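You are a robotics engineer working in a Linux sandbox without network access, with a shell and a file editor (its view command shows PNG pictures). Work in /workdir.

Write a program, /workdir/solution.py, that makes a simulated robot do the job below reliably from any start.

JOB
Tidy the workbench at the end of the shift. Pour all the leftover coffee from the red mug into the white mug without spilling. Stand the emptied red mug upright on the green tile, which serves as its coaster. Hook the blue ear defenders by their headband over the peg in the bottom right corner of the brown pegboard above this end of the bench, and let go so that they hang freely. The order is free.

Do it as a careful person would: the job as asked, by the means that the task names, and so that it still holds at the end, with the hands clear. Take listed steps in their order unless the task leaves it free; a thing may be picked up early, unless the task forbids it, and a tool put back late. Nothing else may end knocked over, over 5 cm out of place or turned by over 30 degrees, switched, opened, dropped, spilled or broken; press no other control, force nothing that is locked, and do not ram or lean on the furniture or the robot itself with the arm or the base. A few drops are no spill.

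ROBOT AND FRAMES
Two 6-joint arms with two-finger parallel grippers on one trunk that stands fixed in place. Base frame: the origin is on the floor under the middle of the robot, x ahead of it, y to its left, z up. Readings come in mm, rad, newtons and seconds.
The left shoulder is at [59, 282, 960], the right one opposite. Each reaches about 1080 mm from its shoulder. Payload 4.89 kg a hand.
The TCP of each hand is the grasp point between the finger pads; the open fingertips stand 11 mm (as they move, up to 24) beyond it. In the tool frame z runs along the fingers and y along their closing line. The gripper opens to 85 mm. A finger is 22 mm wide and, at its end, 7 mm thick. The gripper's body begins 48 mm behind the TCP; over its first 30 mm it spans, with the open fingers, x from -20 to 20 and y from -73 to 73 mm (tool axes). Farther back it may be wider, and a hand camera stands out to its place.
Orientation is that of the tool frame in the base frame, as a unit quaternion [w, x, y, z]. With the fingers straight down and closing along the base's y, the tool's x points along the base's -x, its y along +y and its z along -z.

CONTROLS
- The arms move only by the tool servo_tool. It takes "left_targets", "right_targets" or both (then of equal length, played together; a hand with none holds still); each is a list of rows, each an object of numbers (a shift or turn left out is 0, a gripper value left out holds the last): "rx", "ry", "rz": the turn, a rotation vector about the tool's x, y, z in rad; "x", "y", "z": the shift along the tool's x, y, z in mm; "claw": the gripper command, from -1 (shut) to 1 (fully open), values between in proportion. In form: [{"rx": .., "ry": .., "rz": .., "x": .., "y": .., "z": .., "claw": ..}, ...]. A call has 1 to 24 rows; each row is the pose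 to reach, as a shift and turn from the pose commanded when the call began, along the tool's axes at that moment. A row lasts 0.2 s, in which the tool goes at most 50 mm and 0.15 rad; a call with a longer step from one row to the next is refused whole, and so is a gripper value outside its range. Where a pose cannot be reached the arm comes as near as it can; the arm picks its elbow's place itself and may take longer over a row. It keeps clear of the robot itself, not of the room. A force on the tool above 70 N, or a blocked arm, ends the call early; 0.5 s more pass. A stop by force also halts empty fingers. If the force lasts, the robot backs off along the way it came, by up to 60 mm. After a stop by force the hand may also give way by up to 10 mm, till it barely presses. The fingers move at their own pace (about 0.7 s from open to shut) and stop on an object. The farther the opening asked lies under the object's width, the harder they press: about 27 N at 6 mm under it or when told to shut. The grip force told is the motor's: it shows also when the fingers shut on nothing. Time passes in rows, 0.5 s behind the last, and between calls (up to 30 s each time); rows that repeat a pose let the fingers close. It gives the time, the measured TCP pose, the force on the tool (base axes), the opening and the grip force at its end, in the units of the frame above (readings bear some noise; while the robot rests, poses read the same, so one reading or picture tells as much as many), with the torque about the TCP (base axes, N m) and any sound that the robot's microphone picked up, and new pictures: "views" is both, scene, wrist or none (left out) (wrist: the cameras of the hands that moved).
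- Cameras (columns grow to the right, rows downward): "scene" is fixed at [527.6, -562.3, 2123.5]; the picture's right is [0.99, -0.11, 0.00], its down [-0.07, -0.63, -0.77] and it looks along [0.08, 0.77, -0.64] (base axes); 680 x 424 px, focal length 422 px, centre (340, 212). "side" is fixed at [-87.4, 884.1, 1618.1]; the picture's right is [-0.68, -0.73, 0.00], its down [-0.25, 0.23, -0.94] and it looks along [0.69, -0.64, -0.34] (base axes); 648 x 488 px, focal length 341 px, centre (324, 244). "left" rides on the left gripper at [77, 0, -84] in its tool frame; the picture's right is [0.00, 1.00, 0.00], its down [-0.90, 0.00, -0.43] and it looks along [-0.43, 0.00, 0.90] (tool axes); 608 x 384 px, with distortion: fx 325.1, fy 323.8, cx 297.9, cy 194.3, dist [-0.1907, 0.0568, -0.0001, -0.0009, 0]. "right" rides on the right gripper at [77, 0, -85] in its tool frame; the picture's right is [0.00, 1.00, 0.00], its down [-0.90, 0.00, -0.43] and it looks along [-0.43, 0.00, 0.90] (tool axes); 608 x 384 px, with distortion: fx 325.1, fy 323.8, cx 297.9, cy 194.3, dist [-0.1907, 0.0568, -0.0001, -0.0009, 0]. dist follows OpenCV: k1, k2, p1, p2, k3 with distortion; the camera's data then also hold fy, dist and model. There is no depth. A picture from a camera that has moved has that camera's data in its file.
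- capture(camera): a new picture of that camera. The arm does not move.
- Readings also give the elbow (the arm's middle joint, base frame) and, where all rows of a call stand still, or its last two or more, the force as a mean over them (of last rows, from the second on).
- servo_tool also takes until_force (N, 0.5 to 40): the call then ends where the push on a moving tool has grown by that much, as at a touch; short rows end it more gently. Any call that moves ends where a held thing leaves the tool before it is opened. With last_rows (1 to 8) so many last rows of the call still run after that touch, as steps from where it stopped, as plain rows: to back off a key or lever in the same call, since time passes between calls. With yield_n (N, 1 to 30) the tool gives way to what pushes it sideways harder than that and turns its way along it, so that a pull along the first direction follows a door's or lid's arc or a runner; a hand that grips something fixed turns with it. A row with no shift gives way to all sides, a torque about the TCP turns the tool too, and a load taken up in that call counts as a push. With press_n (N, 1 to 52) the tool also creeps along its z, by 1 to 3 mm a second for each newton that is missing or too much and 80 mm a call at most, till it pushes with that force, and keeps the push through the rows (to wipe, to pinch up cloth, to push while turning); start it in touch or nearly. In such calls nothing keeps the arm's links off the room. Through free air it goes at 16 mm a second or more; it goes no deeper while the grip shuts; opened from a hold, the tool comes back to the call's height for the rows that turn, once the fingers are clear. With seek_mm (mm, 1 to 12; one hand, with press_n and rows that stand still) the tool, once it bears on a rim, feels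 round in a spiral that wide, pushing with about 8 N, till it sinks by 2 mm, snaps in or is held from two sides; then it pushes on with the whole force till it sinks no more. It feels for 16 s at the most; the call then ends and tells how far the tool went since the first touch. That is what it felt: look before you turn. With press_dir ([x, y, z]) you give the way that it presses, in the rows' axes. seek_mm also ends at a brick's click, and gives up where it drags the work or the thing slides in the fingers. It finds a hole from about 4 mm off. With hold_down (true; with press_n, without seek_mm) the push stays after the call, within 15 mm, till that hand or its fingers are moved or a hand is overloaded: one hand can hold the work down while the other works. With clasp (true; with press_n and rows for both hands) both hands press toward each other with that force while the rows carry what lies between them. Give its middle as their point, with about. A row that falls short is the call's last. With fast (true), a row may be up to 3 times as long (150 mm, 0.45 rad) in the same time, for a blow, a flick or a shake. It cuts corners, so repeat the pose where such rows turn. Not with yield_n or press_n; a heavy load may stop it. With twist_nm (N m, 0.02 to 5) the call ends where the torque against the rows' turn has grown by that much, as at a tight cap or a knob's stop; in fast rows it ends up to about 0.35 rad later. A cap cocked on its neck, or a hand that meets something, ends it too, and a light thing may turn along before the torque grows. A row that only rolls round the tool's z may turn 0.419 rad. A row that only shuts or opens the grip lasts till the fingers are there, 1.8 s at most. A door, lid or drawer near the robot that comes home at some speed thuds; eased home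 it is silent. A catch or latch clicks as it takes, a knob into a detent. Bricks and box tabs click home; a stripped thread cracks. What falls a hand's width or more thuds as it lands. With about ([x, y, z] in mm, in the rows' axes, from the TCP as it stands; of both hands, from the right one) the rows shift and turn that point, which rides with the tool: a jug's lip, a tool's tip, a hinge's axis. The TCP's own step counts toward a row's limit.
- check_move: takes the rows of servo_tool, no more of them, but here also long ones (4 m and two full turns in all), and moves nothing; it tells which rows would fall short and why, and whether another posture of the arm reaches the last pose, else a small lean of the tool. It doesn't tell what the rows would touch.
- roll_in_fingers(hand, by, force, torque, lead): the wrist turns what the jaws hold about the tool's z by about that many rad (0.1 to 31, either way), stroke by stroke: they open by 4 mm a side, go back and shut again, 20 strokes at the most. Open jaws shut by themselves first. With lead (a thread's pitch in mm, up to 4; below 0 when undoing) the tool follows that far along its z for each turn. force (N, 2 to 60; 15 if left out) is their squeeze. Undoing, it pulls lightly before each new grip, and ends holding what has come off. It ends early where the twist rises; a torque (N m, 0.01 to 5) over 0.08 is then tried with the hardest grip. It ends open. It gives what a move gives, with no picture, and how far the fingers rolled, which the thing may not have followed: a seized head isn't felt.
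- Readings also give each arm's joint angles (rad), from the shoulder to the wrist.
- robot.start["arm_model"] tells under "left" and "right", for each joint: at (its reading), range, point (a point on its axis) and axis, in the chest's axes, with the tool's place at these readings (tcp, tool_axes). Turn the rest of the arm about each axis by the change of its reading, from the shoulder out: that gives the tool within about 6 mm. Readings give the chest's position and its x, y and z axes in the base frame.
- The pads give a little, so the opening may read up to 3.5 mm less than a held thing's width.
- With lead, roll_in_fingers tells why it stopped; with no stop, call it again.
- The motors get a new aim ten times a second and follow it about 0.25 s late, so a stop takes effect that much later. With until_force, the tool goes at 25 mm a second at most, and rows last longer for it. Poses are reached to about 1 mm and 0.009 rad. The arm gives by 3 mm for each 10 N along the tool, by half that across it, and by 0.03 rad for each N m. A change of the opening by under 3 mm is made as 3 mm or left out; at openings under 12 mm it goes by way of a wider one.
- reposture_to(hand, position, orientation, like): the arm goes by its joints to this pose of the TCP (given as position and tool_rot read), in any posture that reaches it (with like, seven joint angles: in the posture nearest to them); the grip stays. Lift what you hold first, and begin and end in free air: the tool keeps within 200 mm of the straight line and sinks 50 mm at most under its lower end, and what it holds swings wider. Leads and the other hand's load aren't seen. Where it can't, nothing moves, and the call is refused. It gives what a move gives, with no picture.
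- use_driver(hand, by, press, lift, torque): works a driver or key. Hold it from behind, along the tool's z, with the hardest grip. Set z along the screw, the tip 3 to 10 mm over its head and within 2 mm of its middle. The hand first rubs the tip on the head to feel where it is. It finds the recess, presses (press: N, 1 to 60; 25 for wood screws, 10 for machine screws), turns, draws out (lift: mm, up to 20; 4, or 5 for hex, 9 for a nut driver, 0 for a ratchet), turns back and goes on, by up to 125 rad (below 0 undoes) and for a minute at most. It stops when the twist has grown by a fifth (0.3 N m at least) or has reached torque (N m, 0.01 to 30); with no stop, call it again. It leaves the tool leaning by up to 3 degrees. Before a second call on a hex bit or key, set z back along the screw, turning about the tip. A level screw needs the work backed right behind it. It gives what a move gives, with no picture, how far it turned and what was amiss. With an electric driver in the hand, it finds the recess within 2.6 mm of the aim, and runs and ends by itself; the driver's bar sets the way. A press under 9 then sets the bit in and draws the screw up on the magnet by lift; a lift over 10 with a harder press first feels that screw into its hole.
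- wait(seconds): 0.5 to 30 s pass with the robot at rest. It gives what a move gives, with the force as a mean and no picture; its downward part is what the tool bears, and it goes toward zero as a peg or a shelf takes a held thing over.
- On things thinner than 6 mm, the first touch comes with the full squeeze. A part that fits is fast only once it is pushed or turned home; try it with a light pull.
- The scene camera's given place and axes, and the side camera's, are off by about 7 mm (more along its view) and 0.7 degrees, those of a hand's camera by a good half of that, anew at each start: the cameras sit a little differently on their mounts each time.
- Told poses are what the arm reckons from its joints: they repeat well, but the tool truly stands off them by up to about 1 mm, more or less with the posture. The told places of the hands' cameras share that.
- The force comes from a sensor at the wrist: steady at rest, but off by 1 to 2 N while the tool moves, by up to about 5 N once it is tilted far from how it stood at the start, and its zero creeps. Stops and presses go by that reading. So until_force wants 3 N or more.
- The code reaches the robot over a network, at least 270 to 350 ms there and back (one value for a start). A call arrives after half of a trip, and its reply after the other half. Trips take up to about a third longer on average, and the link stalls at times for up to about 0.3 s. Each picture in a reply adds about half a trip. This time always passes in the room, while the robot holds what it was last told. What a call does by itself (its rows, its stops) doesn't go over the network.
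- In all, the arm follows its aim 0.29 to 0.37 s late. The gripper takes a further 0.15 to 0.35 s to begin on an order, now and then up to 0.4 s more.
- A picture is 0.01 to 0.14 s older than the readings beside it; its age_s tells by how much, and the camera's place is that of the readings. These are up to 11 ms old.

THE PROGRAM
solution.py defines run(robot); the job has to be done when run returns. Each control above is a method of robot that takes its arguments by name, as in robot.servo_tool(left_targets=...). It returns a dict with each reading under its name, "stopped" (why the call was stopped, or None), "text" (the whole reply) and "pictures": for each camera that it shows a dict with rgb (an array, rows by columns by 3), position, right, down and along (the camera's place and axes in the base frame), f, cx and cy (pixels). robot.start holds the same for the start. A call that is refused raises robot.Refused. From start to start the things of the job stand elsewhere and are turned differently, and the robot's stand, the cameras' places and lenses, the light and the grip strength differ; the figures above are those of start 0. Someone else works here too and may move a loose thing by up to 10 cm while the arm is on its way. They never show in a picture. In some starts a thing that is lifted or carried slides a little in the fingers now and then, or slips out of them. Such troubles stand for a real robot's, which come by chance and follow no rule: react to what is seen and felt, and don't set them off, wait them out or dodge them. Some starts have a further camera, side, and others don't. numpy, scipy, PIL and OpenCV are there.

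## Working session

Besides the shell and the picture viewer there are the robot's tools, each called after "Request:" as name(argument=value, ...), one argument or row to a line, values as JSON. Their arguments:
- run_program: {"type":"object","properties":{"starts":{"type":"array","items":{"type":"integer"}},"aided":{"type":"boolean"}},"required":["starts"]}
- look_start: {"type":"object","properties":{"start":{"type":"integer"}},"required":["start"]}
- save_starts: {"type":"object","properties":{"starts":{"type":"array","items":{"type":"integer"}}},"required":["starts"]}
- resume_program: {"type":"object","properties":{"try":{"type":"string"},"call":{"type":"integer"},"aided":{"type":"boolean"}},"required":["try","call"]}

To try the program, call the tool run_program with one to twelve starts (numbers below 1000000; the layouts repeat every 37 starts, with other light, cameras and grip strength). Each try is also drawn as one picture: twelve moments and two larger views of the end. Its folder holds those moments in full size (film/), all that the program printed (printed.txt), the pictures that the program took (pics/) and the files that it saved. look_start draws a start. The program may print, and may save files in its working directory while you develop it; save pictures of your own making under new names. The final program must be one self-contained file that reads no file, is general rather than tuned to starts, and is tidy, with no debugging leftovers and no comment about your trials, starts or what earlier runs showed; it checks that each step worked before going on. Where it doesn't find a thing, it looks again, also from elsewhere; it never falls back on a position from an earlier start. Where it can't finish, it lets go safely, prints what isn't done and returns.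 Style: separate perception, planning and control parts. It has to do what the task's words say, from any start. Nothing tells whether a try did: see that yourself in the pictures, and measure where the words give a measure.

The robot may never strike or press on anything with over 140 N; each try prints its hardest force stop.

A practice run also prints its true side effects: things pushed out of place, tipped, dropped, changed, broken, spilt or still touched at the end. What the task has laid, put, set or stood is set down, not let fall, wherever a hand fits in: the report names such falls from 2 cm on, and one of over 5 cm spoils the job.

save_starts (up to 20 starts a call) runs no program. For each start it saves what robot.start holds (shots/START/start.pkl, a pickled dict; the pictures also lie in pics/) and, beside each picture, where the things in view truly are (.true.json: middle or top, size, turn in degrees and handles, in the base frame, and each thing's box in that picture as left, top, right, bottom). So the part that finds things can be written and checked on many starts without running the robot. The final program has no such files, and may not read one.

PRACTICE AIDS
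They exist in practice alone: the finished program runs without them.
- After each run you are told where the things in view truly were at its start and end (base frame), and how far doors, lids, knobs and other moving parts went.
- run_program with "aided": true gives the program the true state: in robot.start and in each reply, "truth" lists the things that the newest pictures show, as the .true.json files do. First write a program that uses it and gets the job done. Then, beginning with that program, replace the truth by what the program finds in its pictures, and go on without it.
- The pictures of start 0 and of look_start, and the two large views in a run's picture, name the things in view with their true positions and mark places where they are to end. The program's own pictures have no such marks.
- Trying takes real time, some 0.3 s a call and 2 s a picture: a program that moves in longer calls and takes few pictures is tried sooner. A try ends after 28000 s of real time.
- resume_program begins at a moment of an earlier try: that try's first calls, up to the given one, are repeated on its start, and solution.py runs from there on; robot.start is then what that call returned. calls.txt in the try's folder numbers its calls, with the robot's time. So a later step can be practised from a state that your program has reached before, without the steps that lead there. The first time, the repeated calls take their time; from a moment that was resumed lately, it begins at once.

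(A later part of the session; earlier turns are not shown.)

Request:
run_program(
  starts=[5,8,19,29,15,23,25,34,6,2,3,4],
  aided=true,
)

```text
start 5: the program ran to its end; ended at 70 s after 38 calls; force stops 0; side effects: none; picture: runs/011_start5/film.png
truly, at the start (base frame, mm): mug middle [360.0, -184.0, 907.0], turned 120.0 degrees; mug middle [560.0, -358.0, 907.0], turned -63.0 degrees; subway tile middle [480.0, -439.0, 864.0], turned -45.0 degrees; ear defenders middle [545.0, -37.0, 901.0], turned -8.0 degrees; bottom right south pegboard hook top [938.0, -469.0, 1602.0], turned -135.0 degrees; edge banding roll middle [699.0, -432.0, 871.0], turned -135.0 degrees
truly, at the end (base frame, mm): mug middle [360.0, -184.0, 907.0], turned 120.0 degrees; mug middle [560.0, -358.0, 907.0], turned -63.0 degrees; subway tile middle [480.0, -439.0, 864.0], turned -45.0 degrees; ear defenders middle [545.0, -37.0, 901.0], turned -8.0 degrees; bottom right south pegboard hook top [938.0, -469.0, 1602.0], turned -135.0 degrees; paint brush middle [1075.0, -354.0, 1700.0], turned 135.0 degrees
 1562. ] at [ 705.9 -345.3 1562. ] z [0.82, -0.37, -0.43] plan 0.1s
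[24s #13] go right look_at_board [ 769.3 -276.2 1511.8] at [ 769.3 -276.2 1511.8] z [0.7, -0.67, -0.25] plan 0.1s
[27s #15] camera_correction [-5.8 -0.2 -4.9] [-0.  -0.  -0.4] 0.1s
[27s #15] find_peg None board [ 906.8 -547.  1300.3] yaw -44 0.1s
[27s #15] go right look_at_board [ 650.5 -412.1 1553.1] at [ 650.5 -412.1 1553.1] z [0.89, -0.17, -0.43] plan 0.1s
[31s #17] camera_correction [-5.9 -0.2 -4.8] [ 0.  -0.  -0.4] 0.1s
[31s #17] find_peg None board [ 907.1 -547.4 1300. ] yaw -44 0.2s
[31s #17] go right look_at_board [ 758.1 -324.4 1552.8] at [ 758.1 -324.4 1552.8] z [0.74, -0.51, -0.43] plan 0.1s
[35s #19] camera_correction [-5.9 -0.2 -4.8] [ 0.  -0.  -0.4] 0.1s
[35s #19] find_peg None board [ 906.3 -547.2 1300.4] yaw -44 0.3s
Trying again: the peg could not be made out.
[35s #21] go left look_ahead [ 469.5  320.  1552.8] at [ 469.5  320.  1552.8] z [0.9, 0.0, -0.43] plan 0.1s
[40s #23] go right look_ahead [ 469.5 -320.  1552.8] at [ 469.5 -320.  1552.8] z [0.9, 0.0, -0.43] plan 0.1s
[44s #25] find_board None 0.0s
[44s #25] go left look_ahead [ 449.7  257.2 1512.8] at [ 449.7  257.2 1512.8] z [0.74, -0.52, -0.43] plan 0.1s
[48s #27] go right look_ahead [ 449.7 -382.8 1512.8] at [ 449.7 -382.8 1512.8] z [0.74, -0.52, -0.43] plan 0.1s
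[52s #29] find_board [ 894.4 -533.6 1309.4] yaw -44 0.3s
[52s #29] go left park [ 330.  400. 1330.] at [ 330.  400. 1330.] z [0.0, 0.0, -1.0] plan 0.1s
[56s #30] go right look_at_board [ 705.4 -345.3 1562.3] at [ 705.4 -345.3 1562.3] z [0.82, -0.37, -0.43] plan 0.1s
[60s #32] go right look_at_board [ 768.6 -276.1 1512. ] at [ 768.6 -276.1 1512. ] z [0.7, -0.67, -0.25] plan 0.1s
[62s #34] camera_correction [-5.9 -0.2 -4.7] [ 0.   0.  -0.4] 0.1s
[62s #34] find_peg None board [ 906.2 -546.4 1300.7] yaw -44 0.1s
[62s #34] go right look_at_board [ 649.9 -411.5 1553.6] at [ 649.9 -411.5 1553.6] z [0.89, -0.17, -0.43] plan 0.1s
[66s #36] camera_correction [-5.9 -0.2 -4.7] [-0.   0.  -0.4] 0.1s
[66s #36] find_peg None board [ 907.1 -547.8 1299.9] yaw -44 0.2s
[66s #36] go right look_at_board [ 758.2 -324.7 1552.8] at [ 758.2 -324.7 1552.8] z [0.74, -0.51, -0.43] plan 0.1s
[70s #38] camera_correction [-5.9 -0.2 -4.7] [-0.  -0.  -0.4] 0.1s
[70s #38] find_peg None board [ 906.6 -547.6 1300.3] yaw -44 0.3s
Giving up on this step: the peg could not be made out.
Not done: hanging up the ear defenders; pouring the coffee; standing the red mug on the tile.
[70s #38] end

start 8: the program ran to its end; ended at 260 s after 103 calls; force stops 0; side effects: none; picture: runs/011_start8/film.png
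truly, at the start (base frame, mm): mug middle [431.0, -217.0, 907.0], turned -13.0 degrees; mug middle [659.0, -241.0, 907.0], turned -33.0 degrees; subway tile middle [554.0, -396.0, 864.0], turned -54.0 degrees; ear defenders middle [598.0, 2.0, 901.0], turned -148.0 degrees; bottom right south pegboard hook top [973.0, -433.0, 1602.0], turned -135.0 degrees; edge banding roll middle [754.0, -378.0, 871.0], turned -135.0 degrees
truly, at the end (base frame, mm): mug middle [567.0, -400.0, 915.0], turned -29.0 degrees; mug middle [659.0, -241.0, 907.0], turned -33.0 degrees; subway tile middle [554.0, -396.0, 864.0], turned -54.0 degrees; ear defenders middle [966.0, -423.0, 1518.0], turned -135.0 degrees; bottom right south pegboard hook top [973.0, -433.0, 1602.0], turned -135.0 degrees; dust mask middle [197.0, -781.0, 1228.0], turned -139.0 degrees
tilt 0 0.0s
[172s #72] go right peek [ 544.5 -130.1 1052.5] at [ 544.5 -130.1 1052.5] z [0.37, -0.37, -0.85] plan 0.3s
[177s #74] find_held red mug 1.00 d [-0. -0.  0.] rot [ 0. -0. -0.] ERR [ 0.2  0.3 -0.2] yaw 0 tilt 13 0.0s
[177s #74] find white mug [ 642.4 -230.   860. ] yaw -30 0.87 ERR [-0.5  1.7  0.5] yaw 3 tilt 0 0.2s
[177s #74] go right pour [ 616.4 -184.9 1037. ] (np.int64(300), np.float64(-44.769125656300126)) plan 0.5s
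[182s #76] find_held red mug 1.00 d [0.1 0.  0. ] rot [-0. -0. -0.] ERR [0.3 1.  0.6] yaw 0 tilt 0 0.1s
[188s #78] find_held red mug 1.00 d [-0.1 -0.   0. ] rot [-0. -0.  0.] ERR [-0.  -0.1  0.7] yaw 0 tilt 45 0.0s
[188s #78] find white mug [ 644.  -231.5  860. ] yaw -30 0.64 ERR [1.  0.3 0.5] yaw 3 tilt 0 0.2s
[194s #80] find_held red mug 0.99 d [0. 0. 0.] rot [-0. -0. -0.] ERR [ 0.8 -0.6  0. ] yaw 0 tilt 60 0.0s
[200s #82] find_held red mug 0.98 d [-0.  0.  0.] rot [-0. -0. -0.] ERR [ 0.4 -0.9  0.2] yaw -0 tilt 76 0.0s
[206s #84] find_held red mug 0.84 d [1.4 0.  1.3] rot [-0. -0.  0.] ERR [-0.6 -0.9  1.1] yaw 3 tilt 87 0.0s
[212s #86] find_held red mug 0.76 d [-0.  -0.   0.1] rot [-0. -0. -0.] ERR [-0.7 -1.3  0.8] yaw 5 tilt 103 0.1s
[215s #88] coffee_shows False 0.0s
[227s #90] go right peek [ 507.1 -229.8 1052.5] at [ 507.1 -229.8 1052.5] z [0.14, -0.51, -0.85] plan 0.3s
[231s #92] find_held red mug 0.90 d [-3.3 -0.1  9.3] rot [-0. -0. -0.] ERR [-0.8 -1.   0.4] yaw -6 tilt 12 0.0s
[231s #92] find green tile [ 553.1 -390.5  860. ] yaw 125 0.79 ERR [-0.9  5.5  0. ] yaw -1 tilt 0 0.2s
[231s #92] go right stand [ 551.4 -381.4 1060. ] 324.76912565630005 plan 0.4s
[239s #95] find_held red mug 0.97 d [ 0.1 -0.  -0.1] rot [-0.  0. -0.] ERR [-0.7 -0.1 -0.1] yaw -7 tilt 1 0.1s
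[244s #97]    {'until_force': 4} [551.2, -382.0, 946.5] F [0.7, -2.8, -2.1] w 77.2 stopped in row 6 (right hand): the force on the tool changed by as much as was asked; the commanded pose now l
[246s #98]    {} [551.2, -382.1, 946.6] F [0.7, -2.8, 0.2] w 85.2 None
[250s #99] go right look_down [ 545.5 -347.1 1114.6] at [ 545.5 -347.1 1114.6] z [0.06, -0.33, -0.94] plan 0.2s
[252s #101] find red mug [ 552.3 -389.3  868. ] yaw -27 0.93 ERR [1.8 2.3 0.5] yaw 2 tilt 0 0.1s
[252s #101] find green tile [ 557.1 -393.6  860. ] yaw 126 0.52 ERR [3.1 2.4 0. ] yaw 0 tilt 0 0.1s
[254s #102]    {} [545.0, -347.5, 1114.7] F [0.5, -1.2, -0.8] w 85.2 None
[254s #102] go right park [ 330. -400. 1330.] at [ 330. -400. 1330.] z [0.0, 0.0, -1.0] plan 0.2s
All done.
[259s #103] end

start 19: the program ran to its end; ended at 322 s after 129 calls; force stops 0; side effects: none; picture: runs/011_start19/film.png
truly, at the start (base frame, mm): mug middle [371.0, -272.0, 907.0], turned -145.0 degrees; mug middle [757.0, -273.0, 907.0], turned 137.0 degrees; subway tile middle [496.0, -367.0, 864.0], turned -64.0 degrees; ear defenders middle [582.0, -67.0, 901.0], turned -7.0 degrees; bottom right south pegboard hook top [973.0, -504.0, 1602.0], turned -135.0 degrees
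truly, at the end (base frame, mm): mug middle [485.0, -381.0, 915.0], turned -132.0 degrees; mug middle [757.0, -273.0, 907.0], turned 137.0 degrees; subway tile middle [496.0, -367.0, 864.0], turned -64.0 degrees; ear defenders middle [966.0, -495.0, 1518.0], turned -135.0 degrees; bottom right south pegboard hook top [973.0, -504.0, 1602.0], turned -135.0 degrees
.99 ERR [ 0.4 -0.7  0.5] yaw -0 tilt 0 0.2s
[263s #104]    {} [431.0, -261.3, 1114.3] F [1.1, -0.4, 0.2] w 85.1 None
[263s #104] go right pick_mug [ 448.6 -264.4 1000.4] at [-3.1  3.1 62.5] z [0.61, -0.61, -0.5] plan 1.0s
[267s #106] find red mug [ 390.9 -261.4  860. ] yaw -138 0.95 ERR [ 1.1 -0.8  0.5] yaw -0 tilt 0 0.1s
[270s #108] find red mug [ 390.6 -261.3  860. ] yaw -138 0.94 ERR [ 0.9 -0.6  0.5] yaw -0 tilt 0 0.2s
[274s #109]    {'until_force': 5} [394.7, -262.1, 922.3] F [1.0, -0.3, 0.6] w 85.1 None
[276s #110]    {} [394.8, -262.0, 922.5] F [0.5, -0.7, 1.2] w 77.9 None
[281s #112] find_held red mug 0.97 d [ 1.4 -0.5 -0.4] rot [-0.  0.  0.] ERR [1.4 0.4 1.6] yaw -1 tilt 0 0.1s
[281s #112] go right peek [ 644.2 -452.4 1052.5] at [ 644.2 -452.4 1052.5] z [-0.46, 0.26, -0.85] plan 0.3s
[287s #114] find_held red mug 0.96 d [-0.3 -0.   0.7] rot [ 0.  0. -0.] ERR [-0.1  1.   0.2] yaw -2 tilt 28 0.1s
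[287s #114] find green tile None  0.2s
[287s #114] go right peek [ 571.8 -410.  1052.5] at [ 571.8 -410.  1052.5] z [-0.51, 0.14, -0.85] plan 0.3s
[291s #116] find_held red mug 0.90 d [-0.1 -0.   0. ] rot [-0. -0. -0.] ERR [0.2 0.7 0.4] yaw -3 tilt 28 0.0s
[291s #116] find green tile None  0.1s
[291s #116] go right peek [ 644.2 -362.4 1052.5] at [ 644.2 -362.4 1052.5] z [-0.46, 0.26, -0.85] plan 0.4s
[295s #118] find_held red mug 0.95 d [ 0.1  0.1 -0.1] rot [-0. -0.  0.] ERR [-0.3  2.   0.4] yaw -3 tilt 28 0.1s
[295s #118] find green tile [ 498.2 -367.6  860. ] yaw 116 0.60 ERR [ 2.2 -0.6  0. ] yaw 0 tilt 0 0.2s
[295s #118] go right stand [ 503.2 -367.6 1047.7] 224.69661356175178 plan 0.4s
[303s #121] find_held red mug 0.98 d [-0. -0.  0.] rot [-0. -0. -0.] ERR [0.7 0.2 1. ] yaw -3 tilt 1 0.0s
[308s #123]    {'until_force': 4} [503.6, -367.5, 931.1] F [0.9, -0.1, -2.5] w 77.5 stopped in row 7 (right hand): the force on the tool changed by as much as was asked; the commanded pose now l
[310s #124]    {} [503.5, -367.5, 930.8] F [0.5, -0.1, 0.4] w 85.1 None
[313s #125] go right look_down [ 542.3 -367.6 1114.6] at [ 542.3 -367.6 1114.6] z [-0.33, 0.0, -0.94] plan 0.2s
[316s #127] find red mug [ 498.4 -368.1  868. ] yaw -132 0.89 ERR [ 1.  -0.8  0.5] yaw 0 tilt 0 0.1s
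[316s #127] find green tile [ 496.9 -368.2  860. ] yaw 117 0.63 ERR [ 0.9 -1.2  0. ] yaw 1 tilt 0 0.2s
[318s #128]    {} [541.8, -367.3, 1114.8] F [1.2, 0.0, 0.6] w 85.1 None
[318s #128] go right park [ 330. -400. 1330.] at [ 330. -400. 1330.] z [0.0, 0.0, -1.0] plan 0.2s
All done.
[322s #129] end

start 29: the program ran to its end; ended at 375 s after 172 calls; force stops 0; side effects: none; picture: runs/011_start29/film.png
truly, at the start (base frame, mm): mug middle [385.0, -199.0, 907.0], turned -96.0 degrees; mug middle [637.0, -212.0, 907.0], turned -111.0 degrees; subway tile middle [474.0, -337.0, 864.0], turned -115.0 degrees; ear defenders middle [563.0, -24.0, 901.0], turned 164.0 degrees; bottom right south pegboard hook top [938.0, -469.0, 1602.0], turned -135.0 degrees; edge banding roll middle [713.0, -359.0, 871.0], turned -135.0 degrees
truly, at the end (base frame, mm): mug middle [472.0, -361.0, 915.0], turned -78.0 degrees; mug middle [637.0, -212.0, 907.0], turned -111.0 degrees; subway tile middle [474.0, -337.0, 864.0], turned -115.0 degrees; ear defenders middle [563.0, -24.0, 901.0], turned 164.0 degrees; bottom right south pegboard hook top [938.0, -469.0, 1602.0], turned -135.0 degrees
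RR [ 0.4 -0.5  0.9] yaw 0 tilt 0 0.0s
[286s #140] go right peek [ 574.4  -73.  1052.5] at [ 574.4  -73.  1052.5] z [0.26, -0.46, -0.85] plan 0.3s
[296s #143] find_held red mug 1.00 d [-0.1 -0.   0.3] rot [ 0.  0. -0.] ERR [1.5 0.6 1. ] yaw 0 tilt 13 0.0s
[296s #143] find white mug [ 646.3 -194.3  860. ] yaw -111 0.66 ERR [2.7 0.5 0.5] yaw -0 tilt 0 0.2s
[296s #143] go right pour [ 620.4 -149.9 1037.3] (np.int64(300), np.float64(-52.12895913722128)) plan 0.5s
[301s #145] find_held red mug 1.00 d [ 0.1  0.  -0.1] rot [-0. -0.  0.] ERR [0.6 1.1 1.2] yaw 0 tilt 1 0.0s
[306s #147] find_held red mug 1.00 d [-0.6 -0.   2.3] rot [ 0. -0.  0.] ERR [0.9 0.5 1.6] yaw 1 tilt 43 0.0s
[306s #147] find white mug None  0.1s
[312s #149] find_held red mug 1.00 d [ 0. -0. -0.] rot [ 0. -0.  0.] ERR [1.9 0.6 1.6] yaw 1 tilt 58 0.0s
[318s #151] find_held red mug 0.98 d [0.6 0.1 0.5] rot [ 0.  0. -0.] ERR [0.7 0.6 3.2] yaw 5 tilt 69 0.0s
[324s #153] find_held red mug 0.91 d [-0.1  0.   0.1] rot [-0. -0.  0.] ERR [1.8 0.4 3.2] yaw 5 tilt 85 0.1s
[329s #155] find_held red mug 0.86 d [-0. -0. -0.] rot [ 0. -0.  0.] ERR [ 2.3 -0.1  3.1] yaw 4 tilt 99 0.1s
[332s #157] coffee_shows False 0.0s
[343s #159] go right peek [ 519.9 -166.8 1052.5] at [ 519.9 -166.8 1052.5] z [-0.14, -0.51, -0.85] plan 0.3s
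[349s #161] find_held red mug 0.99 d [ 0.2  0.  -0.2] rot [-0.  0.  0.] ERR [2.  3.6 0.7] yaw 1 tilt 7 0.1s
[349s #161] find green tile [ 474.5 -335.6  860. ] yaw 65 0.99 ERR [0.5 1.4 0. ] yaw 0 tilt 0 0.2s
[349s #161] go right stand [ 477.1 -332.1 1052.9] 282.1289591372213 plan 0.4s
[356s #164] find_held red mug 1.00 d [ 0.1 -0.  -0.1] rot [ 0.  0. -0.] ERR [3.9 2.6 0.1] yaw 0 tilt 6 0.1s
[361s #166]    {'until_force': 4} [476.8, -332.6, 939.3] F [-0.3, -1.7, -2.9] w 76.8 stopped in row 5 (right hand): the force on the tool changed by as much as was asked; the commanded pose now l
[363s #167]    {} [477.3, -331.9, 939.2] F [-0.4, -1.7, 0.2] w 85.2 None
[366s #168] go right look_down [ 515.9 -320.6 1114.6] at [ 515.9 -320.6 1114.6] z [-0.31, -0.11, -0.94] plan 0.2s
[369s #170] find red mug [ 467.7 -344.4  868. ] yaw -78 0.95 ERR [-0.5 -1.5  0.5] yaw 0 tilt 0 0.1s
[369s #170] find green tile [ 472.7 -337.1  860. ] yaw 65 0.82 ERR [-1.3 -0.1  0. ] yaw 0 tilt 0 0.1s
[371s #171]    {} [516.1, -320.2, 1114.6] F [-1.1, -0.7, -0.8] w 85.2 None
[371s #171] go right park [ 330. -400. 1330.] at [ 330. -400. 1330.] z [0.0, 0.0, -1.0] plan 0.2s
Not done: hanging up the ear defenders.
[375s #172] end

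start 15: the program ran to its end; ended at 405 s after 179 calls; force stops 0; side effects: none; picture: runs/011_start15/film.png
truly, at the start (base frame, mm): mug middle [420.0, 54.0, 907.0], turned -131.0 degrees; mug middle [602.0, 309.0, 907.0], turned 55.0 degrees; subway tile middle [566.0, 71.0, 864.0], turned 65.0 degrees; ear defenders middle [407.0, 290.0, 900.0], turned 90.0 degrees; bottom right south pegboard hook top [995.0, 332.0, 1602.0], turned -90.0 degrees; dust mask middle [691.0, -463.0, 1228.0], turned -94.0 degrees; safety goggles middle [884.0, -497.0, 1233.0], turned -84.0 degrees; dust mask middle [737.0, -239.0, 862.0], turned -80.0 degrees; edge banding roll middle [758.0, 250.0, 871.0], turned -90.0 degrees
truly, at the end (base frame, mm): mug middle [551.0, 55.0, 915.0], turned -141.0 degrees; mug middle [602.0, 309.0, 907.0], turned 55.0 degrees; subway tile middle [566.0, 71.0, 864.0], turned 64.0 degrees; ear defenders middle [407.0, 290.0, 900.0], turned 90.0 degrees; bottom right south pegboard hook top [995.0, 332.0, 1602.0], turned -90.0 degrees; dust mask middle [691.0, -463.0, 1228.0], turned -94.0 degrees
truly, parts that move: edge iron switch slides from 0 (shut) to 12 (open) mm: 0 at the start, 0 to 0 on the way, 0 at the end
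t 0 0.2s
[335s #149] go left stand [ 564.4   73.7 1051.6] 225.20900834136057 plan 0.3s
[344s #152] find_held red mug 0.99 d [-5.7  0.2  4.7] rot [-0.  0.  0.] ERR [0.  0.1 0.8] yaw 6 tilt 2 0.1s
[349s #154]    {'until_force': 4} [564.8, 74.6, 946.2] F [-0.4, -1.2, -5.7] w 77.1 stopped in row 5 (left hand): the force on the tool changed by as much as was asked; the commanded pose now li
[350s #155]    {} [564.8, 75.2, 945.9] F [-0.6, -1.4, -2.8] w 85.3 None
[354s #156] go left look_down [ 572.2  110.6 1114.6] at [ 572.2  110.6 1114.6] z [-0.06, -0.33, -0.94] plan 0.2s
[357s #158] find red mug [563.2  66.  868. ] yaw -141 0.95 ERR [-2.1 -0.7  0.5] yaw 0 tilt 0 0.1s
[357s #158] find green tile None  0.1s
Trying again: the tile doesn't show under the red mug.
[359s #159]    {} [572.4, 109.7, 1114.2] F [0.1, -0.4, -2.0] w 85.3 None
[359s #159] go left look_down [ 615.5  479.1 1254.6] at [ 615.5  479.1 1254.6] z [0.33, -0.0, -0.94] plan 0.3s
[364s #161] find green tile None  0.2s
[364s #161] go left look_down [ 626.   207.4 1254.6] at [ 626.   207.4 1254.6] z [0.26, -0.21, -0.94] plan 0.2s
[368s #163] find green tile None  0.1s
[368s #163] go left look_down [ 468.3  344.1 1254.6] at [ 468.3  344.1 1254.6] z [0.31, -0.11, -0.94] plan 0.2s
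[372s #165] find green tile None  0.1s
[372s #165] go left look_down [ 768.3  344.3 1254.6] at [ 768.3  344.3 1254.6] z [0.31, -0.11, -0.94] plan 0.1s
[377s #167] find green tile None  0.1s
Trying again: not to be seen on the bench: green tile.
[378s #168]    {} [768.3, 344.4, 1255.2] F [-1.0, 0.0, -0.3] w 85.3 None
[378s #168] go left look_down [ 618.2  494.2 1254.6] at [ 618.2  494.2 1254.6] z [0.31, -0.11, -0.94] plan 0.2s
[382s #170] find green tile None  0.1s
[382s #170] go left look_down [ 637.8  217.3 1254.6] at [ 637.8  217.3 1254.6] z [0.17, -0.29, -0.94] plan 0.2s
[386s #172] find green tile None  0.2s
[386s #172] go left look_down [ 517.4  372.4 1254.6] at [ 517.4  372.4 1254.6] z [-0.06, -0.33, -0.94] plan 0.2s
[390s #174] find green tile None  0.2s
[390s #174] go left look_down [ 775.9  357.5 1254.6] at [ 775.9  357.5 1254.6] z [0.26, -0.21, -0.94] plan 0.2s
[394s #176] find green tile None  0.2s
Giving up on this step: not to be seen on the bench: green tile.
[396s #177]    {} [776.7, 358.0, 1253.8] F [-0.7, 0.0, -1.0] w 85.3 None
[396s #177] go left park [ 330.  400. 1330.] at [ 330.  400. 1330.] z [0.0, 0.0, -1.0] plan 0.1s
Not done: hanging up the ear defenders; standing the red mug on the tile.
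[404s #179] end

start 23: the program ran to its end; ended at 289 s after 118 calls; force stops 0; side effects: none; picture: runs/011_start23/film.png
truly, at the start (base frame, mm): mug middle [379.0, 108.0, 907.0], turned -109.0 degrees; mug middle [715.0, 220.0, 907.0], turned -137.0 degrees; subway tile middle [752.0, 64.0, 864.0], turned 39.0 degrees; ear defenders middle [514.0, 315.0, 901.0], turned 92.0 degrees; bottom right south pegboard hook top [995.0, 332.0, 1602.0], turned -90.0 degrees; dust mask middle [691.0, -463.0, 1228.0], turned -94.0 degrees; safety goggles middle [884.0, -497.0, 1233.0], turned -84.0 degrees; dust mask middle [737.0, -239.0, 862.0], turned -80.0 degrees
truly, at the end (base frame, mm): mug middle [764.0, 49.0, 915.0], turned -56.0 degrees; mug middle [715.0, 220.0, 907.0], turned -137.0 degrees; subway tile middle [752.0, 64.0, 864.0], turned 39.0 degrees; ear defenders middle [982.0, 332.0, 1518.0], turned -90.0 degrees; bottom right south pegboard hook top [995.0, 332.0, 1602.0], turned -90.0 degrees; dust mask middle [691.0, -463.0, 1228.0], turned -94.0 degrees
truly, parts that move: edge iron switch slides from 0 (shut) to 12 (open) mm: 0 at the start, 0 to 0 on the way, 0 at the end
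ile None  0.2s
Trying again: the tile doesn't show under the red mug.
[230s #90]    {} [775.5, 101.1, 1113.8] F [-0.2, 0.2, -2.1] w 85.2 None
[230s #90] go left look_down [ 685.3  519.9 1254.6] at [ 685.3  519.9 1254.6] z [-0.17, -0.29, -0.94] plan 0.1s
[235s #92] find green tile None  0.1s
[235s #92] go left look_down [ 681.6  219.9 1254.6] at [ 681.6  219.9 1254.6] z [-0.17, -0.29, -0.94] plan 0.1s
[239s #94] find green tile None  0.2s
[239s #94] go left look_down [ 552.8  348.6 1254.6] at [ 552.8  348.6 1254.6] z [-0.31, -0.11, -0.94] plan 0.1s
[242s #96] find green tile None  0.2s
[242s #96] go left look_down [ 789.4  368.  1254.6] at [ 789.4  368.  1254.6] z [0.17, -0.29, -0.94] plan 0.1s
[248s #98] find green tile None  0.2s
Trying again: not to be seen on the bench: green tile.
[250s #99]    {} [790.0, 367.8, 1254.0] F [0.1, -0.1, -1.7] w 85.2 None
[250s #99] go left look_down [ 655.6  525.1 1254.6] at [ 655.6  525.1 1254.6] z [0.06, -0.33, -0.94] plan 0.1s
[253s #101] find green tile None  0.0s
[253s #101] go left look_down [ 667.2  225.1 1254.6] at [ 667.2  225.1 1254.6] z [-0.06, -0.33, -0.94] plan 0.1s
[257s #103] find green tile None  0.2s
[257s #103] go left look_down [ 533.5  371.7 1254.6] at [ 533.5  371.7 1254.6] z [-0.17, -0.29, -0.94] plan 0.2s
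[261s #105] find green tile None  0.2s
[261s #105] go left look_down [ 789.4  368.  1254.6] at [ 789.4  368.  1254.6] z [0.17, -0.29, -0.94] plan 0.1s
[265s #107] find green tile None  0.2s
Trying again: not to be seen on the bench: green tile.
[267s #108]    {} [789.0, 367.8, 1253.6] F [0.1, 0.1, -1.5] w 85.2 None
[267s #108] go left look_down [ 655.6  525.1 1254.6] at [ 655.6  525.1 1254.6] z [0.06, -0.33, -0.94] plan 0.1s
[270s #110] find green tile None  0.0s
[270s #110] go left look_down [ 667.2  225.1 1254.6] at [ 667.2  225.1 1254.6] z [-0.06, -0.33, -0.94] plan 0.1s
[274s #112] find green tile None  0.1s
[274s #112] go left look_down [ 533.5  371.7 1254.6] at [ 533.5  371.7 1254.6] z [-0.17, -0.29, -0.94] plan 0.1s
[278s #114] find green tile None  0.2s
[278s #114] go left look_down [ 789.4  368.  1254.6] at [ 789.4  368.  1254.6] z [0.17, -0.29, -0.94] plan 0.2s
[282s #116] find green tile None  0.1s
Giving up on this step: not to be seen on the bench: green tile.
[284s #117]    {} [790.1, 367.9, 1254.3] F [0.3, 0.5, -2.2] w 85.2 None
[284s #117] go left park [ 330.  400. 1330.] at [ 330.  400. 1330.] z [0.0, 0.0, -1.0] plan 0.1s
Not done: standing the red mug on the tile.
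[289s #118] end

start 25: the program ran to its end; ended at 348 s after 163 calls; force stops 0; side effects: none; picture: runs/011_start25/film.png
truly, at the start (base frame, mm): mug middle [674.0, 155.0, 907.0], turned -174.0 degrees; mug middle [679.0, 303.0, 907.0], turned 77.0 degrees; subway tile middle [896.0, 65.0, 864.0], turned 63.0 degrees; ear defenders middle [468.0, 251.0, 901.0], turned 94.0 degrees; bottom right south pegboard hook top [995.0, 332.0, 1602.0], turned -90.0 degrees; dust mask middle [691.0, -463.0, 1228.0], turned -94.0 degrees; safety goggles middle [884.0, -497.0, 1233.0], turned -84.0 degrees; dust mask middle [737.0, -239.0, 862.0], turned -80.0 degrees
truly, at the end (base frame, mm): mug middle [892.0, 71.0, 915.0], turned 167.0 degrees; mug middle [679.0, 303.0, 907.0], turned 77.0 degrees; subway tile middle [896.0, 65.0, 864.0], turned 63.0 degrees; ear defenders middle [468.0, 251.0, 901.0], turned 94.0 degrees; bottom right south pegboard hook top [995.0, 332.0, 1602.0], turned -90.0 degrees; dust mask middle [691.0, -463.0, 1228.0], turned -94.0 degrees
truly, parts that move: edge iron switch slides from 0 (shut) to 12 (open) mm: 0 at the start, 0 to 0 on the way, 0 at the end
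tilt 0 0.1s
[261s #131] go left peek [ 575.1  187.5 1052.5] at [ 575.1  187.5 1052.5] z [0.37, 0.37, -0.85] plan 0.3s
[265s #133] find_held red mug 1.00 d [-0. -0. -0.] rot [-0.  0. -0.] ERR [-0.9 -0.6  1.5] yaw -1 tilt 10 0.1s
[265s #133] find white mug [676.  286.3 860. ] yaw 78 0.76 ERR [0.8 1.4 0.5] yaw 1 tilt 0 0.2s
[265s #133] go left pour [ 651.   243.2 1043.3] (np.int64(60), np.float64(-159.89905076849914)) plan 0.6s
[270s #135] find_held red mug 1.00 d [ 0. -0. -0.] rot [-0. -0. -0.] ERR [-0.2 -0.9  1.4] yaw -0 tilt 0 0.1s
[275s #137] find_held red mug 0.98 d [ 0.1 -0.   0.1] rot [ 0. -0. -0.] ERR [0.2 0.2 1.8] yaw -1 tilt 44 0.1s
[275s #137] find white mug [676.1 287.6 860. ] yaw 78 0.71 ERR [0.9 2.7 0.5] yaw 1 tilt 0 0.2s
[281s #139] find_held red mug 0.92 d [0.3 0.1 0.3] rot [ 0. -0. -0.] ERR [-0.1  1.3  4.9] yaw -4 tilt 55 0.1s
[286s #141] find_held red mug 0.94 d [0. 0. 0.] rot [-0. -0.  0.] ERR [0.1 1.7 4.9] yaw -9 tilt 70 0.1s
[292s #143] find_held red mug 0.91 d [-0.   0.   0.1] rot [-0.  0.  0.] ERR [1.2 3.5 4.7] yaw -16 tilt 85 0.1s
[298s #145] find_held red mug 0.89 d [-0.   0.   0.1] rot [-0.  0. -0.] ERR [0.9 3.4 3.2] yaw -11 tilt 100 0.0s
[301s #147] coffee_shows False 0.0s
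[312s #149] go left peek [ 728.6   16.9 1052.5] at [ 728.6   16.9 1052.5] z [0.51, 0.14, -0.85] plan 0.3s
[317s #151] find_held red mug 0.98 d [0. 0. 0.] rot [-0.  0.  0.] ERR [-3.3 -0.2  4. ] yaw -0 tilt 5 0.1s
[317s #151] find green tile [896.5  66.4 860. ] yaw 61 0.91 ERR [0.5 1.4 0. ] yaw -2 tilt 0 0.2s
[317s #151] go left stand [ 895.    66.3 1057.5] 169.89905076849908 plan 0.3s
[325s #154] find_held red mug 0.97 d [ 0.1 -0.  -0.1] rot [0. 0. 0.] ERR [-4.1  0.1  2.7] yaw -0 tilt 5 0.0s
[330s #156]    {'until_force': 4} [895.2, 66.4, 943.6] F [0.4, 0.0, -3.0] w 78.4 stopped in row 6 (left hand): the force on the tool changed by as much as was asked; the commanded pose now li
[332s #157]    {} [895.3, 66.4, 943.7] F [1.0, 0.3, -0.4] w 85.3 None
[335s #158] go left look_down [ 852.5   66.4 1114.6] at [ 852.5   66.4 1114.6] z [0.33, -0.0, -0.94] plan 0.2s
[338s #160] find red mug [910.4  67.9 868. ] yaw 168 0.98 ERR [0.3 0.8 0.5] yaw 1 tilt 0 0.1s
[338s #160] find green tile [897.   65.6 860. ] yaw 63 0.94 ERR [1.  0.6 0. ] yaw -0 tilt 0 0.2s
[340s #161]    {} [852.5, 66.2, 1114.7] F [0.6, 0.3, -0.2] w 85.3 None
[340s #161] go left park [ 330.  400. 1330.] at [ 330.  400. 1330.] z [0.0, 0.0, -1.0] plan 0.2s
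Not done: hanging up the ear defenders.
[348s #163] end

start 34: the program ran to its end; ended at 64 s after 36 calls; force stops 0; side effects: none; picture: runs/011_start34/film.png
truly, at the start (base frame, mm): mug middle [397.0, 119.0, 907.0], turned 87.0 degrees; mug middle [701.0, 147.0, 907.0], turned -164.0 degrees; subway tile middle [930.0, 108.0, 864.0], turned -33.0 degrees; ear defenders middle [428.0, 393.0, 901.0], turned 112.0 degrees; bottom right south pegboard hook top [995.0, 382.0, 1602.0], turned -90.0 degrees; dust mask middle [691.0, -413.0, 1228.0], turned -94.0 degrees; safety goggles middle [884.0, -447.0, 1233.0], turned -84.0 degrees; dust mask middle [737.0, -189.0, 862.0], turned -80.0 degrees
truly, at the end (base frame, mm): mug middle [397.0, 119.0, 907.0], turned 87.0 degrees; mug middle [701.0, 147.0, 907.0], turned -164.0 degrees; subway tile middle [930.0, 108.0, 864.0], turned -33.0 degrees; ear defenders middle [428.0, 393.0, 901.0], turned 112.0 degrees; bottom right south pegboard hook top [995.0, 382.0, 1602.0], turned -90.0 degrees; dust mask middle [691.0, -413.0, 1228.0], turned -94.0 degrees
[0s #2] go left look_ahead [ 469.5  320.  1552.8] at [ 469.5  320.  1552.8] z [0.9, 0.0, -0.43] plan 0.0s
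[5s #4] go right look_ahead [ 469.5 -320.  1552.8] at [ 469.5 -320.  1552.8] z [0.9, 0.0, -0.43] plan 0.1s
[9s #6] find_board None 0.1s
[9s #6] go left look_ahead [ 449.7  257.2 1512.8] at [ 449.7  257.2 1512.8] z [0.74, -0.52, -0.43] plan 0.0s
[12s #8] go right look_ahead [ 449.7 -382.8 1512.8] at [ 449.7 -382.8 1512.8] z [0.74, -0.52, -0.43] plan 0.0s
[16s #10] find_board None 0.1s
[16s #10] go left look_ahead [ 449.7  382.8 1472.8] at [ 449.7  382.8 1472.8] z [0.74, 0.52, -0.43] plan 0.0s
[21s #12] go right look_ahead [ 449.7 -257.2 1472.8] at [ 449.7 -257.2 1472.8] z [0.74, 0.52, -0.43] plan 0.0s
[25s #14] find_board None 0.2s
[25s #14] go left look_ahead [ 469.5  320.  1432.8] at [ 469.5  320.  1432.8] z [0.9, 0.0, -0.43] plan 0.0s
[29s #16] go right look_ahead [ 469.5 -320.  1432.8] at [ 469.5 -320.  1432.8] z [0.9, 0.0, -0.43] plan 0.0s
[33s #18] find_board None 0.3s
Trying again: the pegboard is nowhere to be seen.
[33s #20] go left look_ahead [ 469.5  320.  1552.8] at [ 469.5  320.  1552.8] z [0.9, 0.0, -0.43] plan 0.0s
[37s #22] go right look_ahead [ 469.5 -320.  1552.8] at [ 469.5 -320.  1552.8] z [0.9, 0.0, -0.43] plan 0.0s
[40s #24] find_board None 0.1s
[40s #24] go left look_ahead [ 449.7  257.2 1512.8] at [ 449.7  257.2 1512.8] z [0.74, -0.52, -0.43] plan 0.0s
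[43s #26] go right look_ahead [ 449.7 -382.8 1512.8] at [ 449.7 -382.8 1512.8] z [0.74, -0.52, -0.43] plan 0.0s
[47s #28] find_board None 0.2s
[47s #28] go left look_ahead [ 449.7  382.8 1472.8] at [ 449.7  382.8 1472.8] z [0.74, 0.52, -0.43] plan 0.0s
[52s #30] go right look_ahead [ 449.7 -257.2 1472.8] at [ 449.7 -257.2 1472.8] z [0.74, 0.52, -0.43] plan 0.0s
[56s #32] find_board None 0.2s
[56s #32] go left look_ahead [ 469.5  320.  1432.8] at [ 469.5  320.  1432.8] z [0.9, 0.0, -0.43] plan 0.0s
[60s #34] go right look_ahead [ 469.5 -320.  1432.8] at [ 469.5 -320.  1432.8] z [0.9, 0.0, -0.43] plan 0.1s
[64s #36] find_board None 0.3s
Giving up on this step: the pegboard is nowhere to be seen.
Not done: hanging up the ear defenders; pouring the coffee; standing the red mug on the tile.
[64s #36] end

start 6: the program ran to its end; ended at 265 s after 103 calls; force stops 0; side effects: none; picture: runs/011_start6/film.png
truly, at the start (base frame, mm): mug middle [590.0, 250.0, 907.0], turned 167.0 degrees; mug middle [753.0, 319.0, 907.0], turned -81.0 degrees; subway tile middle [939.0, 166.0, 864.0], turned -99.0 degrees; ear defenders middle [410.0, 481.0, 901.0], turned 46.0 degrees; bottom right south pegboard hook top [995.0, 432.0, 1602.0], turned -90.0 degrees; dust mask middle [691.0, -363.0, 1228.0], turned -94.0 degrees; safety goggles middle [884.0, -397.0, 1233.0], turned -84.0 degrees
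truly, at the end (base frame, mm): mug middle [949.0, 182.0, 915.0], turned 61.0 degrees; mug middle [753.0, 319.0, 907.0], turned -81.0 degrees; subway tile middle [939.0, 166.0, 864.0], turned -99.0 degrees; ear defenders middle [982.0, 434.0, 1518.0], turned -89.0 degrees; bottom right south pegboard hook top [995.0, 432.0, 1602.0], turned -90.0 degrees; dust mask middle [691.0, -363.0, 1228.0], turned -94.0 degrees
truly, parts that move: edge iron switch slides from 0 (shut) to 12 (open) mm: 0 at the start, 0 to 0 on the way, 0 at the end
rot [-0.  0. -0.] ERR [-0.9  0.7  0.9] yaw 1 tilt 0 0.0s
[173s #71] go left peek [ 715.5  202.2 1052.5] at [ 715.5  202.2 1052.5] z [0.14, 0.51, -0.85] plan 0.2s
[178s #73] find_held red mug 1.00 d [-1.9  0.1  3.3] rot [0. 0. 0.] ERR [0.1 2.4 1.8] yaw 1 tilt 2 0.0s
[178s #73] find white mug [751.  342.3 860. ] yaw -81 0.80 ERR [0.9 5.1 0.5] yaw 0 tilt 0 0.2s
[178s #73] go left pour [ 738.5  295.  1039.8] (np.int64(75), np.float64(-51.88868526478564)) plan 0.4s
[183s #75] find_held red mug 1.00 d [ 0. -0. -0.] rot [ 0. -0. -0.] ERR [-0.3  2.2  1.8] yaw 1 tilt 2 0.1s
[188s #77] find_held red mug 0.99 d [ 0.1 -0.   0.1] rot [ 0. -0.  0.] ERR [ 0.   2.1 -0.5] yaw -0 tilt 47 0.0s
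[188s #77] find white mug [748.7 338.  860. ] yaw -81 0.85 ERR [-1.4  0.8  0.5] yaw 0 tilt 0 0.1s
[194s #79] find_held red mug 1.00 d [-0.   0.   0.1] rot [-0.  0.  0.] ERR [-0.   1.9 -0.8] yaw -0 tilt 62 0.0s
[200s #81] find_held red mug 0.98 d [-0.  0.  0.] rot [ 0.  0. -0.] ERR [ 0.2  2.4 -1.4] yaw -1 tilt 77 0.0s
[206s #83] find_held red mug 0.96 d [0. 0. 0.] rot [-0. -0. -0.] ERR [-0.9  1.2 -1.1] yaw -1 tilt 93 0.1s
[212s #85] find_held red mug 0.95 d [ 0.5 -0.   0.2] rot [0. 0. 0.] ERR [-1.3  0.5  1.1] yaw 1 tilt 104 0.1s
[216s #87] coffee_shows False 0.0s
[227s #89] go left peek [ 768.6  119.4 1052.5] at [ 768.6  119.4 1052.5] z [0.51, 0.14, -0.85] plan 0.3s
[233s #91] find_held red mug 1.00 d [-1.6  0.   2. ] rot [ 0. -0.  0.] ERR [1.1 1.6 1.2] yaw 0 tilt 0 0.0s
[233s #91] find green tile [942.7 167.4 860. ] yaw 81 0.96 ERR [3.7 1.4 0. ] yaw 0 tilt 0 0.3s
[233s #91] go left stand [ 942.4  167.2 1056.5] 61.888685264785636 plan 0.3s
[241s #94] find_held red mug 1.00 d [-4.1  0.   5.4] rot [ 0. -0. -0.] ERR [2.2 1.4 2.2] yaw 1 tilt 3 0.0s
[246s #96]    {'until_force': 4} [943.1, 167.3, 947.5] F [0.7, 0.1, -1.9] w 77.2 stopped in row 7 (left hand): the force on the tool changed by as much as was asked; the commanded pose now li
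[248s #97]    {} [943.1, 167.4, 947.6] F [0.6, 0.6, -0.5] w 85.3 None
[251s #98] go left look_down [ 901.2  152.3 1114.6] at [ 901.2  152.3 1114.6] z [0.31, 0.11, -0.94] plan 0.2s
[254s #100] find red mug [942.6 168.  868. ] yaw 63 0.94 ERR [2.  2.5 0.5] yaw 2 tilt 0 0.1s
[254s #100] find green tile [942.5 168.  860. ] yaw 81 0.83 ERR [3.5 2.  0. ] yaw 0 tilt 0 0.2s
[256s #101]    {} [901.4, 152.2, 1114.8] F [0.6, 0.7, -0.3] w 85.3 None
[256s #101] go left park [ 330.  400. 1330.] at [ 330.  400. 1330.] z [0.0, 0.0, -1.0] plan 0.1s
All done.
[265s #103] end

start 2: the program ran to its end; ended at 256 s after 110 calls; force stops 0; side effects: mug red tipped; spilled 79 ml or g; mug red was dropped, not set down; something was spilt; picture: runs/011_start2/film.png
truly, at the start (base frame, mm): mug middle [420.0, 118.0, 907.0], turned 100.0 degrees; mug middle [504.0, 343.0, 907.0], turned 68.0 degrees; subway tile middle [724.0, 146.0, 864.0], turned 106.0 degrees; ear defenders middle [426.0, 535.0, 901.0], turned 51.0 degrees; bottom right south pegboard hook top [995.0, 382.0, 1602.0], turned -90.0 degrees; dust mask middle [691.0, -413.0, 1228.0], turned -94.0 degrees; safety goggles middle [884.0, -447.0, 1233.0], turned -84.0 degrees; dust mask middle [737.0, -189.0, 862.0], turned -80.0 degrees
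truly, at the end (base frame, mm): mug middle [355.0, 161.0, 890.0], turned 85.0 degrees; mug middle [504.0, 343.0, 907.0], turned 68.0 degrees; subway tile middle [724.0, 146.0, 864.0], turned 106.0 degrees; ear defenders middle [981.0, 384.0, 1518.0], turned -92.0 degrees; bottom right south pegboard hook top [995.0, 382.0, 1602.0], turned -90.0 degrees; dust mask middle [691.0, -413.0, 1228.0], turned -94.0 degrees
truly, parts that move: edge iron switch slides from 0 (shut) to 12 (open) mm: 0 at the start, 0 to 0 on the way, 0 at the end
.17, 0.29, -0.94] plan 0.1s
[191s #81] find red mug None  0.3s
[191s #81] go left look_down [ 519.3  334.9 1254.6] at [ 519.3  334.9 1254.6] z [-0.06, 0.33, -0.94] plan 0.1s
[195s #83] find red mug None  0.2s
[195s #83] go left look_down [ 777.9  351.3 1254.6] at [ 777.9  351.3 1254.6] z [0.26, 0.21, -0.94] plan 0.1s
[199s #85] find red mug None  0.3s
Trying again: not to be seen on the bench: red mug.
[201s #86]    {} [777.9, 352.5, 1254.0] F [-0.4, -0.3, -0.4] w 85.2 None
[201s #86] go left look_down [ 517.9  286.7 1114.6] at [ 517.9  286.7 1114.6] z [-0.17, 0.29, -0.94] plan 0.2s
[205s #88] find white mug [496.1 324.9 860. ] yaw 66 0.91 ERR [-0.4 -1.2  0.5] yaw -2 tilt 0 0.1s
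[205s #88] go left look_down [ 653.3  485.5 1254.6] at [ 653.3  485.5 1254.6] z [0.06, 0.33, -0.94] plan 0.1s
[210s #90] find red mug None  0.2s
[210s #90] go left look_down [ 628.6  200.6 1254.6] at [ 628.6  200.6 1254.6] z [0.26, 0.21, -0.94] plan 0.1s
[214s #92] find red mug None  0.2s
[214s #92] go left look_down [ 504.   334.9 1254.6] at [ 504.   334.9 1254.6] z [0.06, 0.33, -0.94] plan 0.1s
[218s #94] find red mug None  0.2s
[218s #94] go left look_down [ 770.2  364.6 1254.6] at [ 770.2  364.6 1254.6] z [0.31, 0.11, -0.94] plan 0.1s
[222s #96] find red mug None  0.2s
Trying again: not to be seen on the bench: red mug.
[224s #97]    {} [770.9, 365.2, 1254.5] F [-0.7, -0.1, 0.1] w 85.2 None
[224s #97] go left look_down [ 503.7  281.5 1114.6] at [ 503.7  281.5 1114.6] z [-0.06, 0.33, -0.94] plan 0.2s
[228s #99] find white mug [495.8 324.7 860. ] yaw 66 0.92 ERR [-0.6 -1.4  0.5] yaw -2 tilt 0 0.1s
[228s #99] go left look_down [ 653.3  485.5 1254.6] at [ 653.3  485.5 1254.6] z [0.06, 0.33, -0.94] plan 0.1s
[232s #101] find red mug None  0.2s
[232s #101] go left look_down [ 628.6  200.6 1254.6] at [ 628.6  200.6 1254.6] z [0.26, 0.21, -0.94] plan 0.1s
[237s #103] find red mug None  0.3s
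[237s #103] go left look_down [ 504.   334.9 1254.6] at [ 504.   334.9 1254.6] z [0.06, 0.33, -0.94] plan 0.1s
[240s #105] find red mug None  0.2s
[240s #105] go left look_down [ 770.2  364.6 1254.6] at [ 770.2  364.6 1254.6] z [0.31, 0.11, -0.94] plan 0.1s
[245s #107] find red mug None  0.2s
Giving up on this step: not to be seen on the bench: red mug.
[247s #108]    {} [770.2, 364.3, 1253.4] F [-0.4, -0.5, 0.7] w 85.2 None
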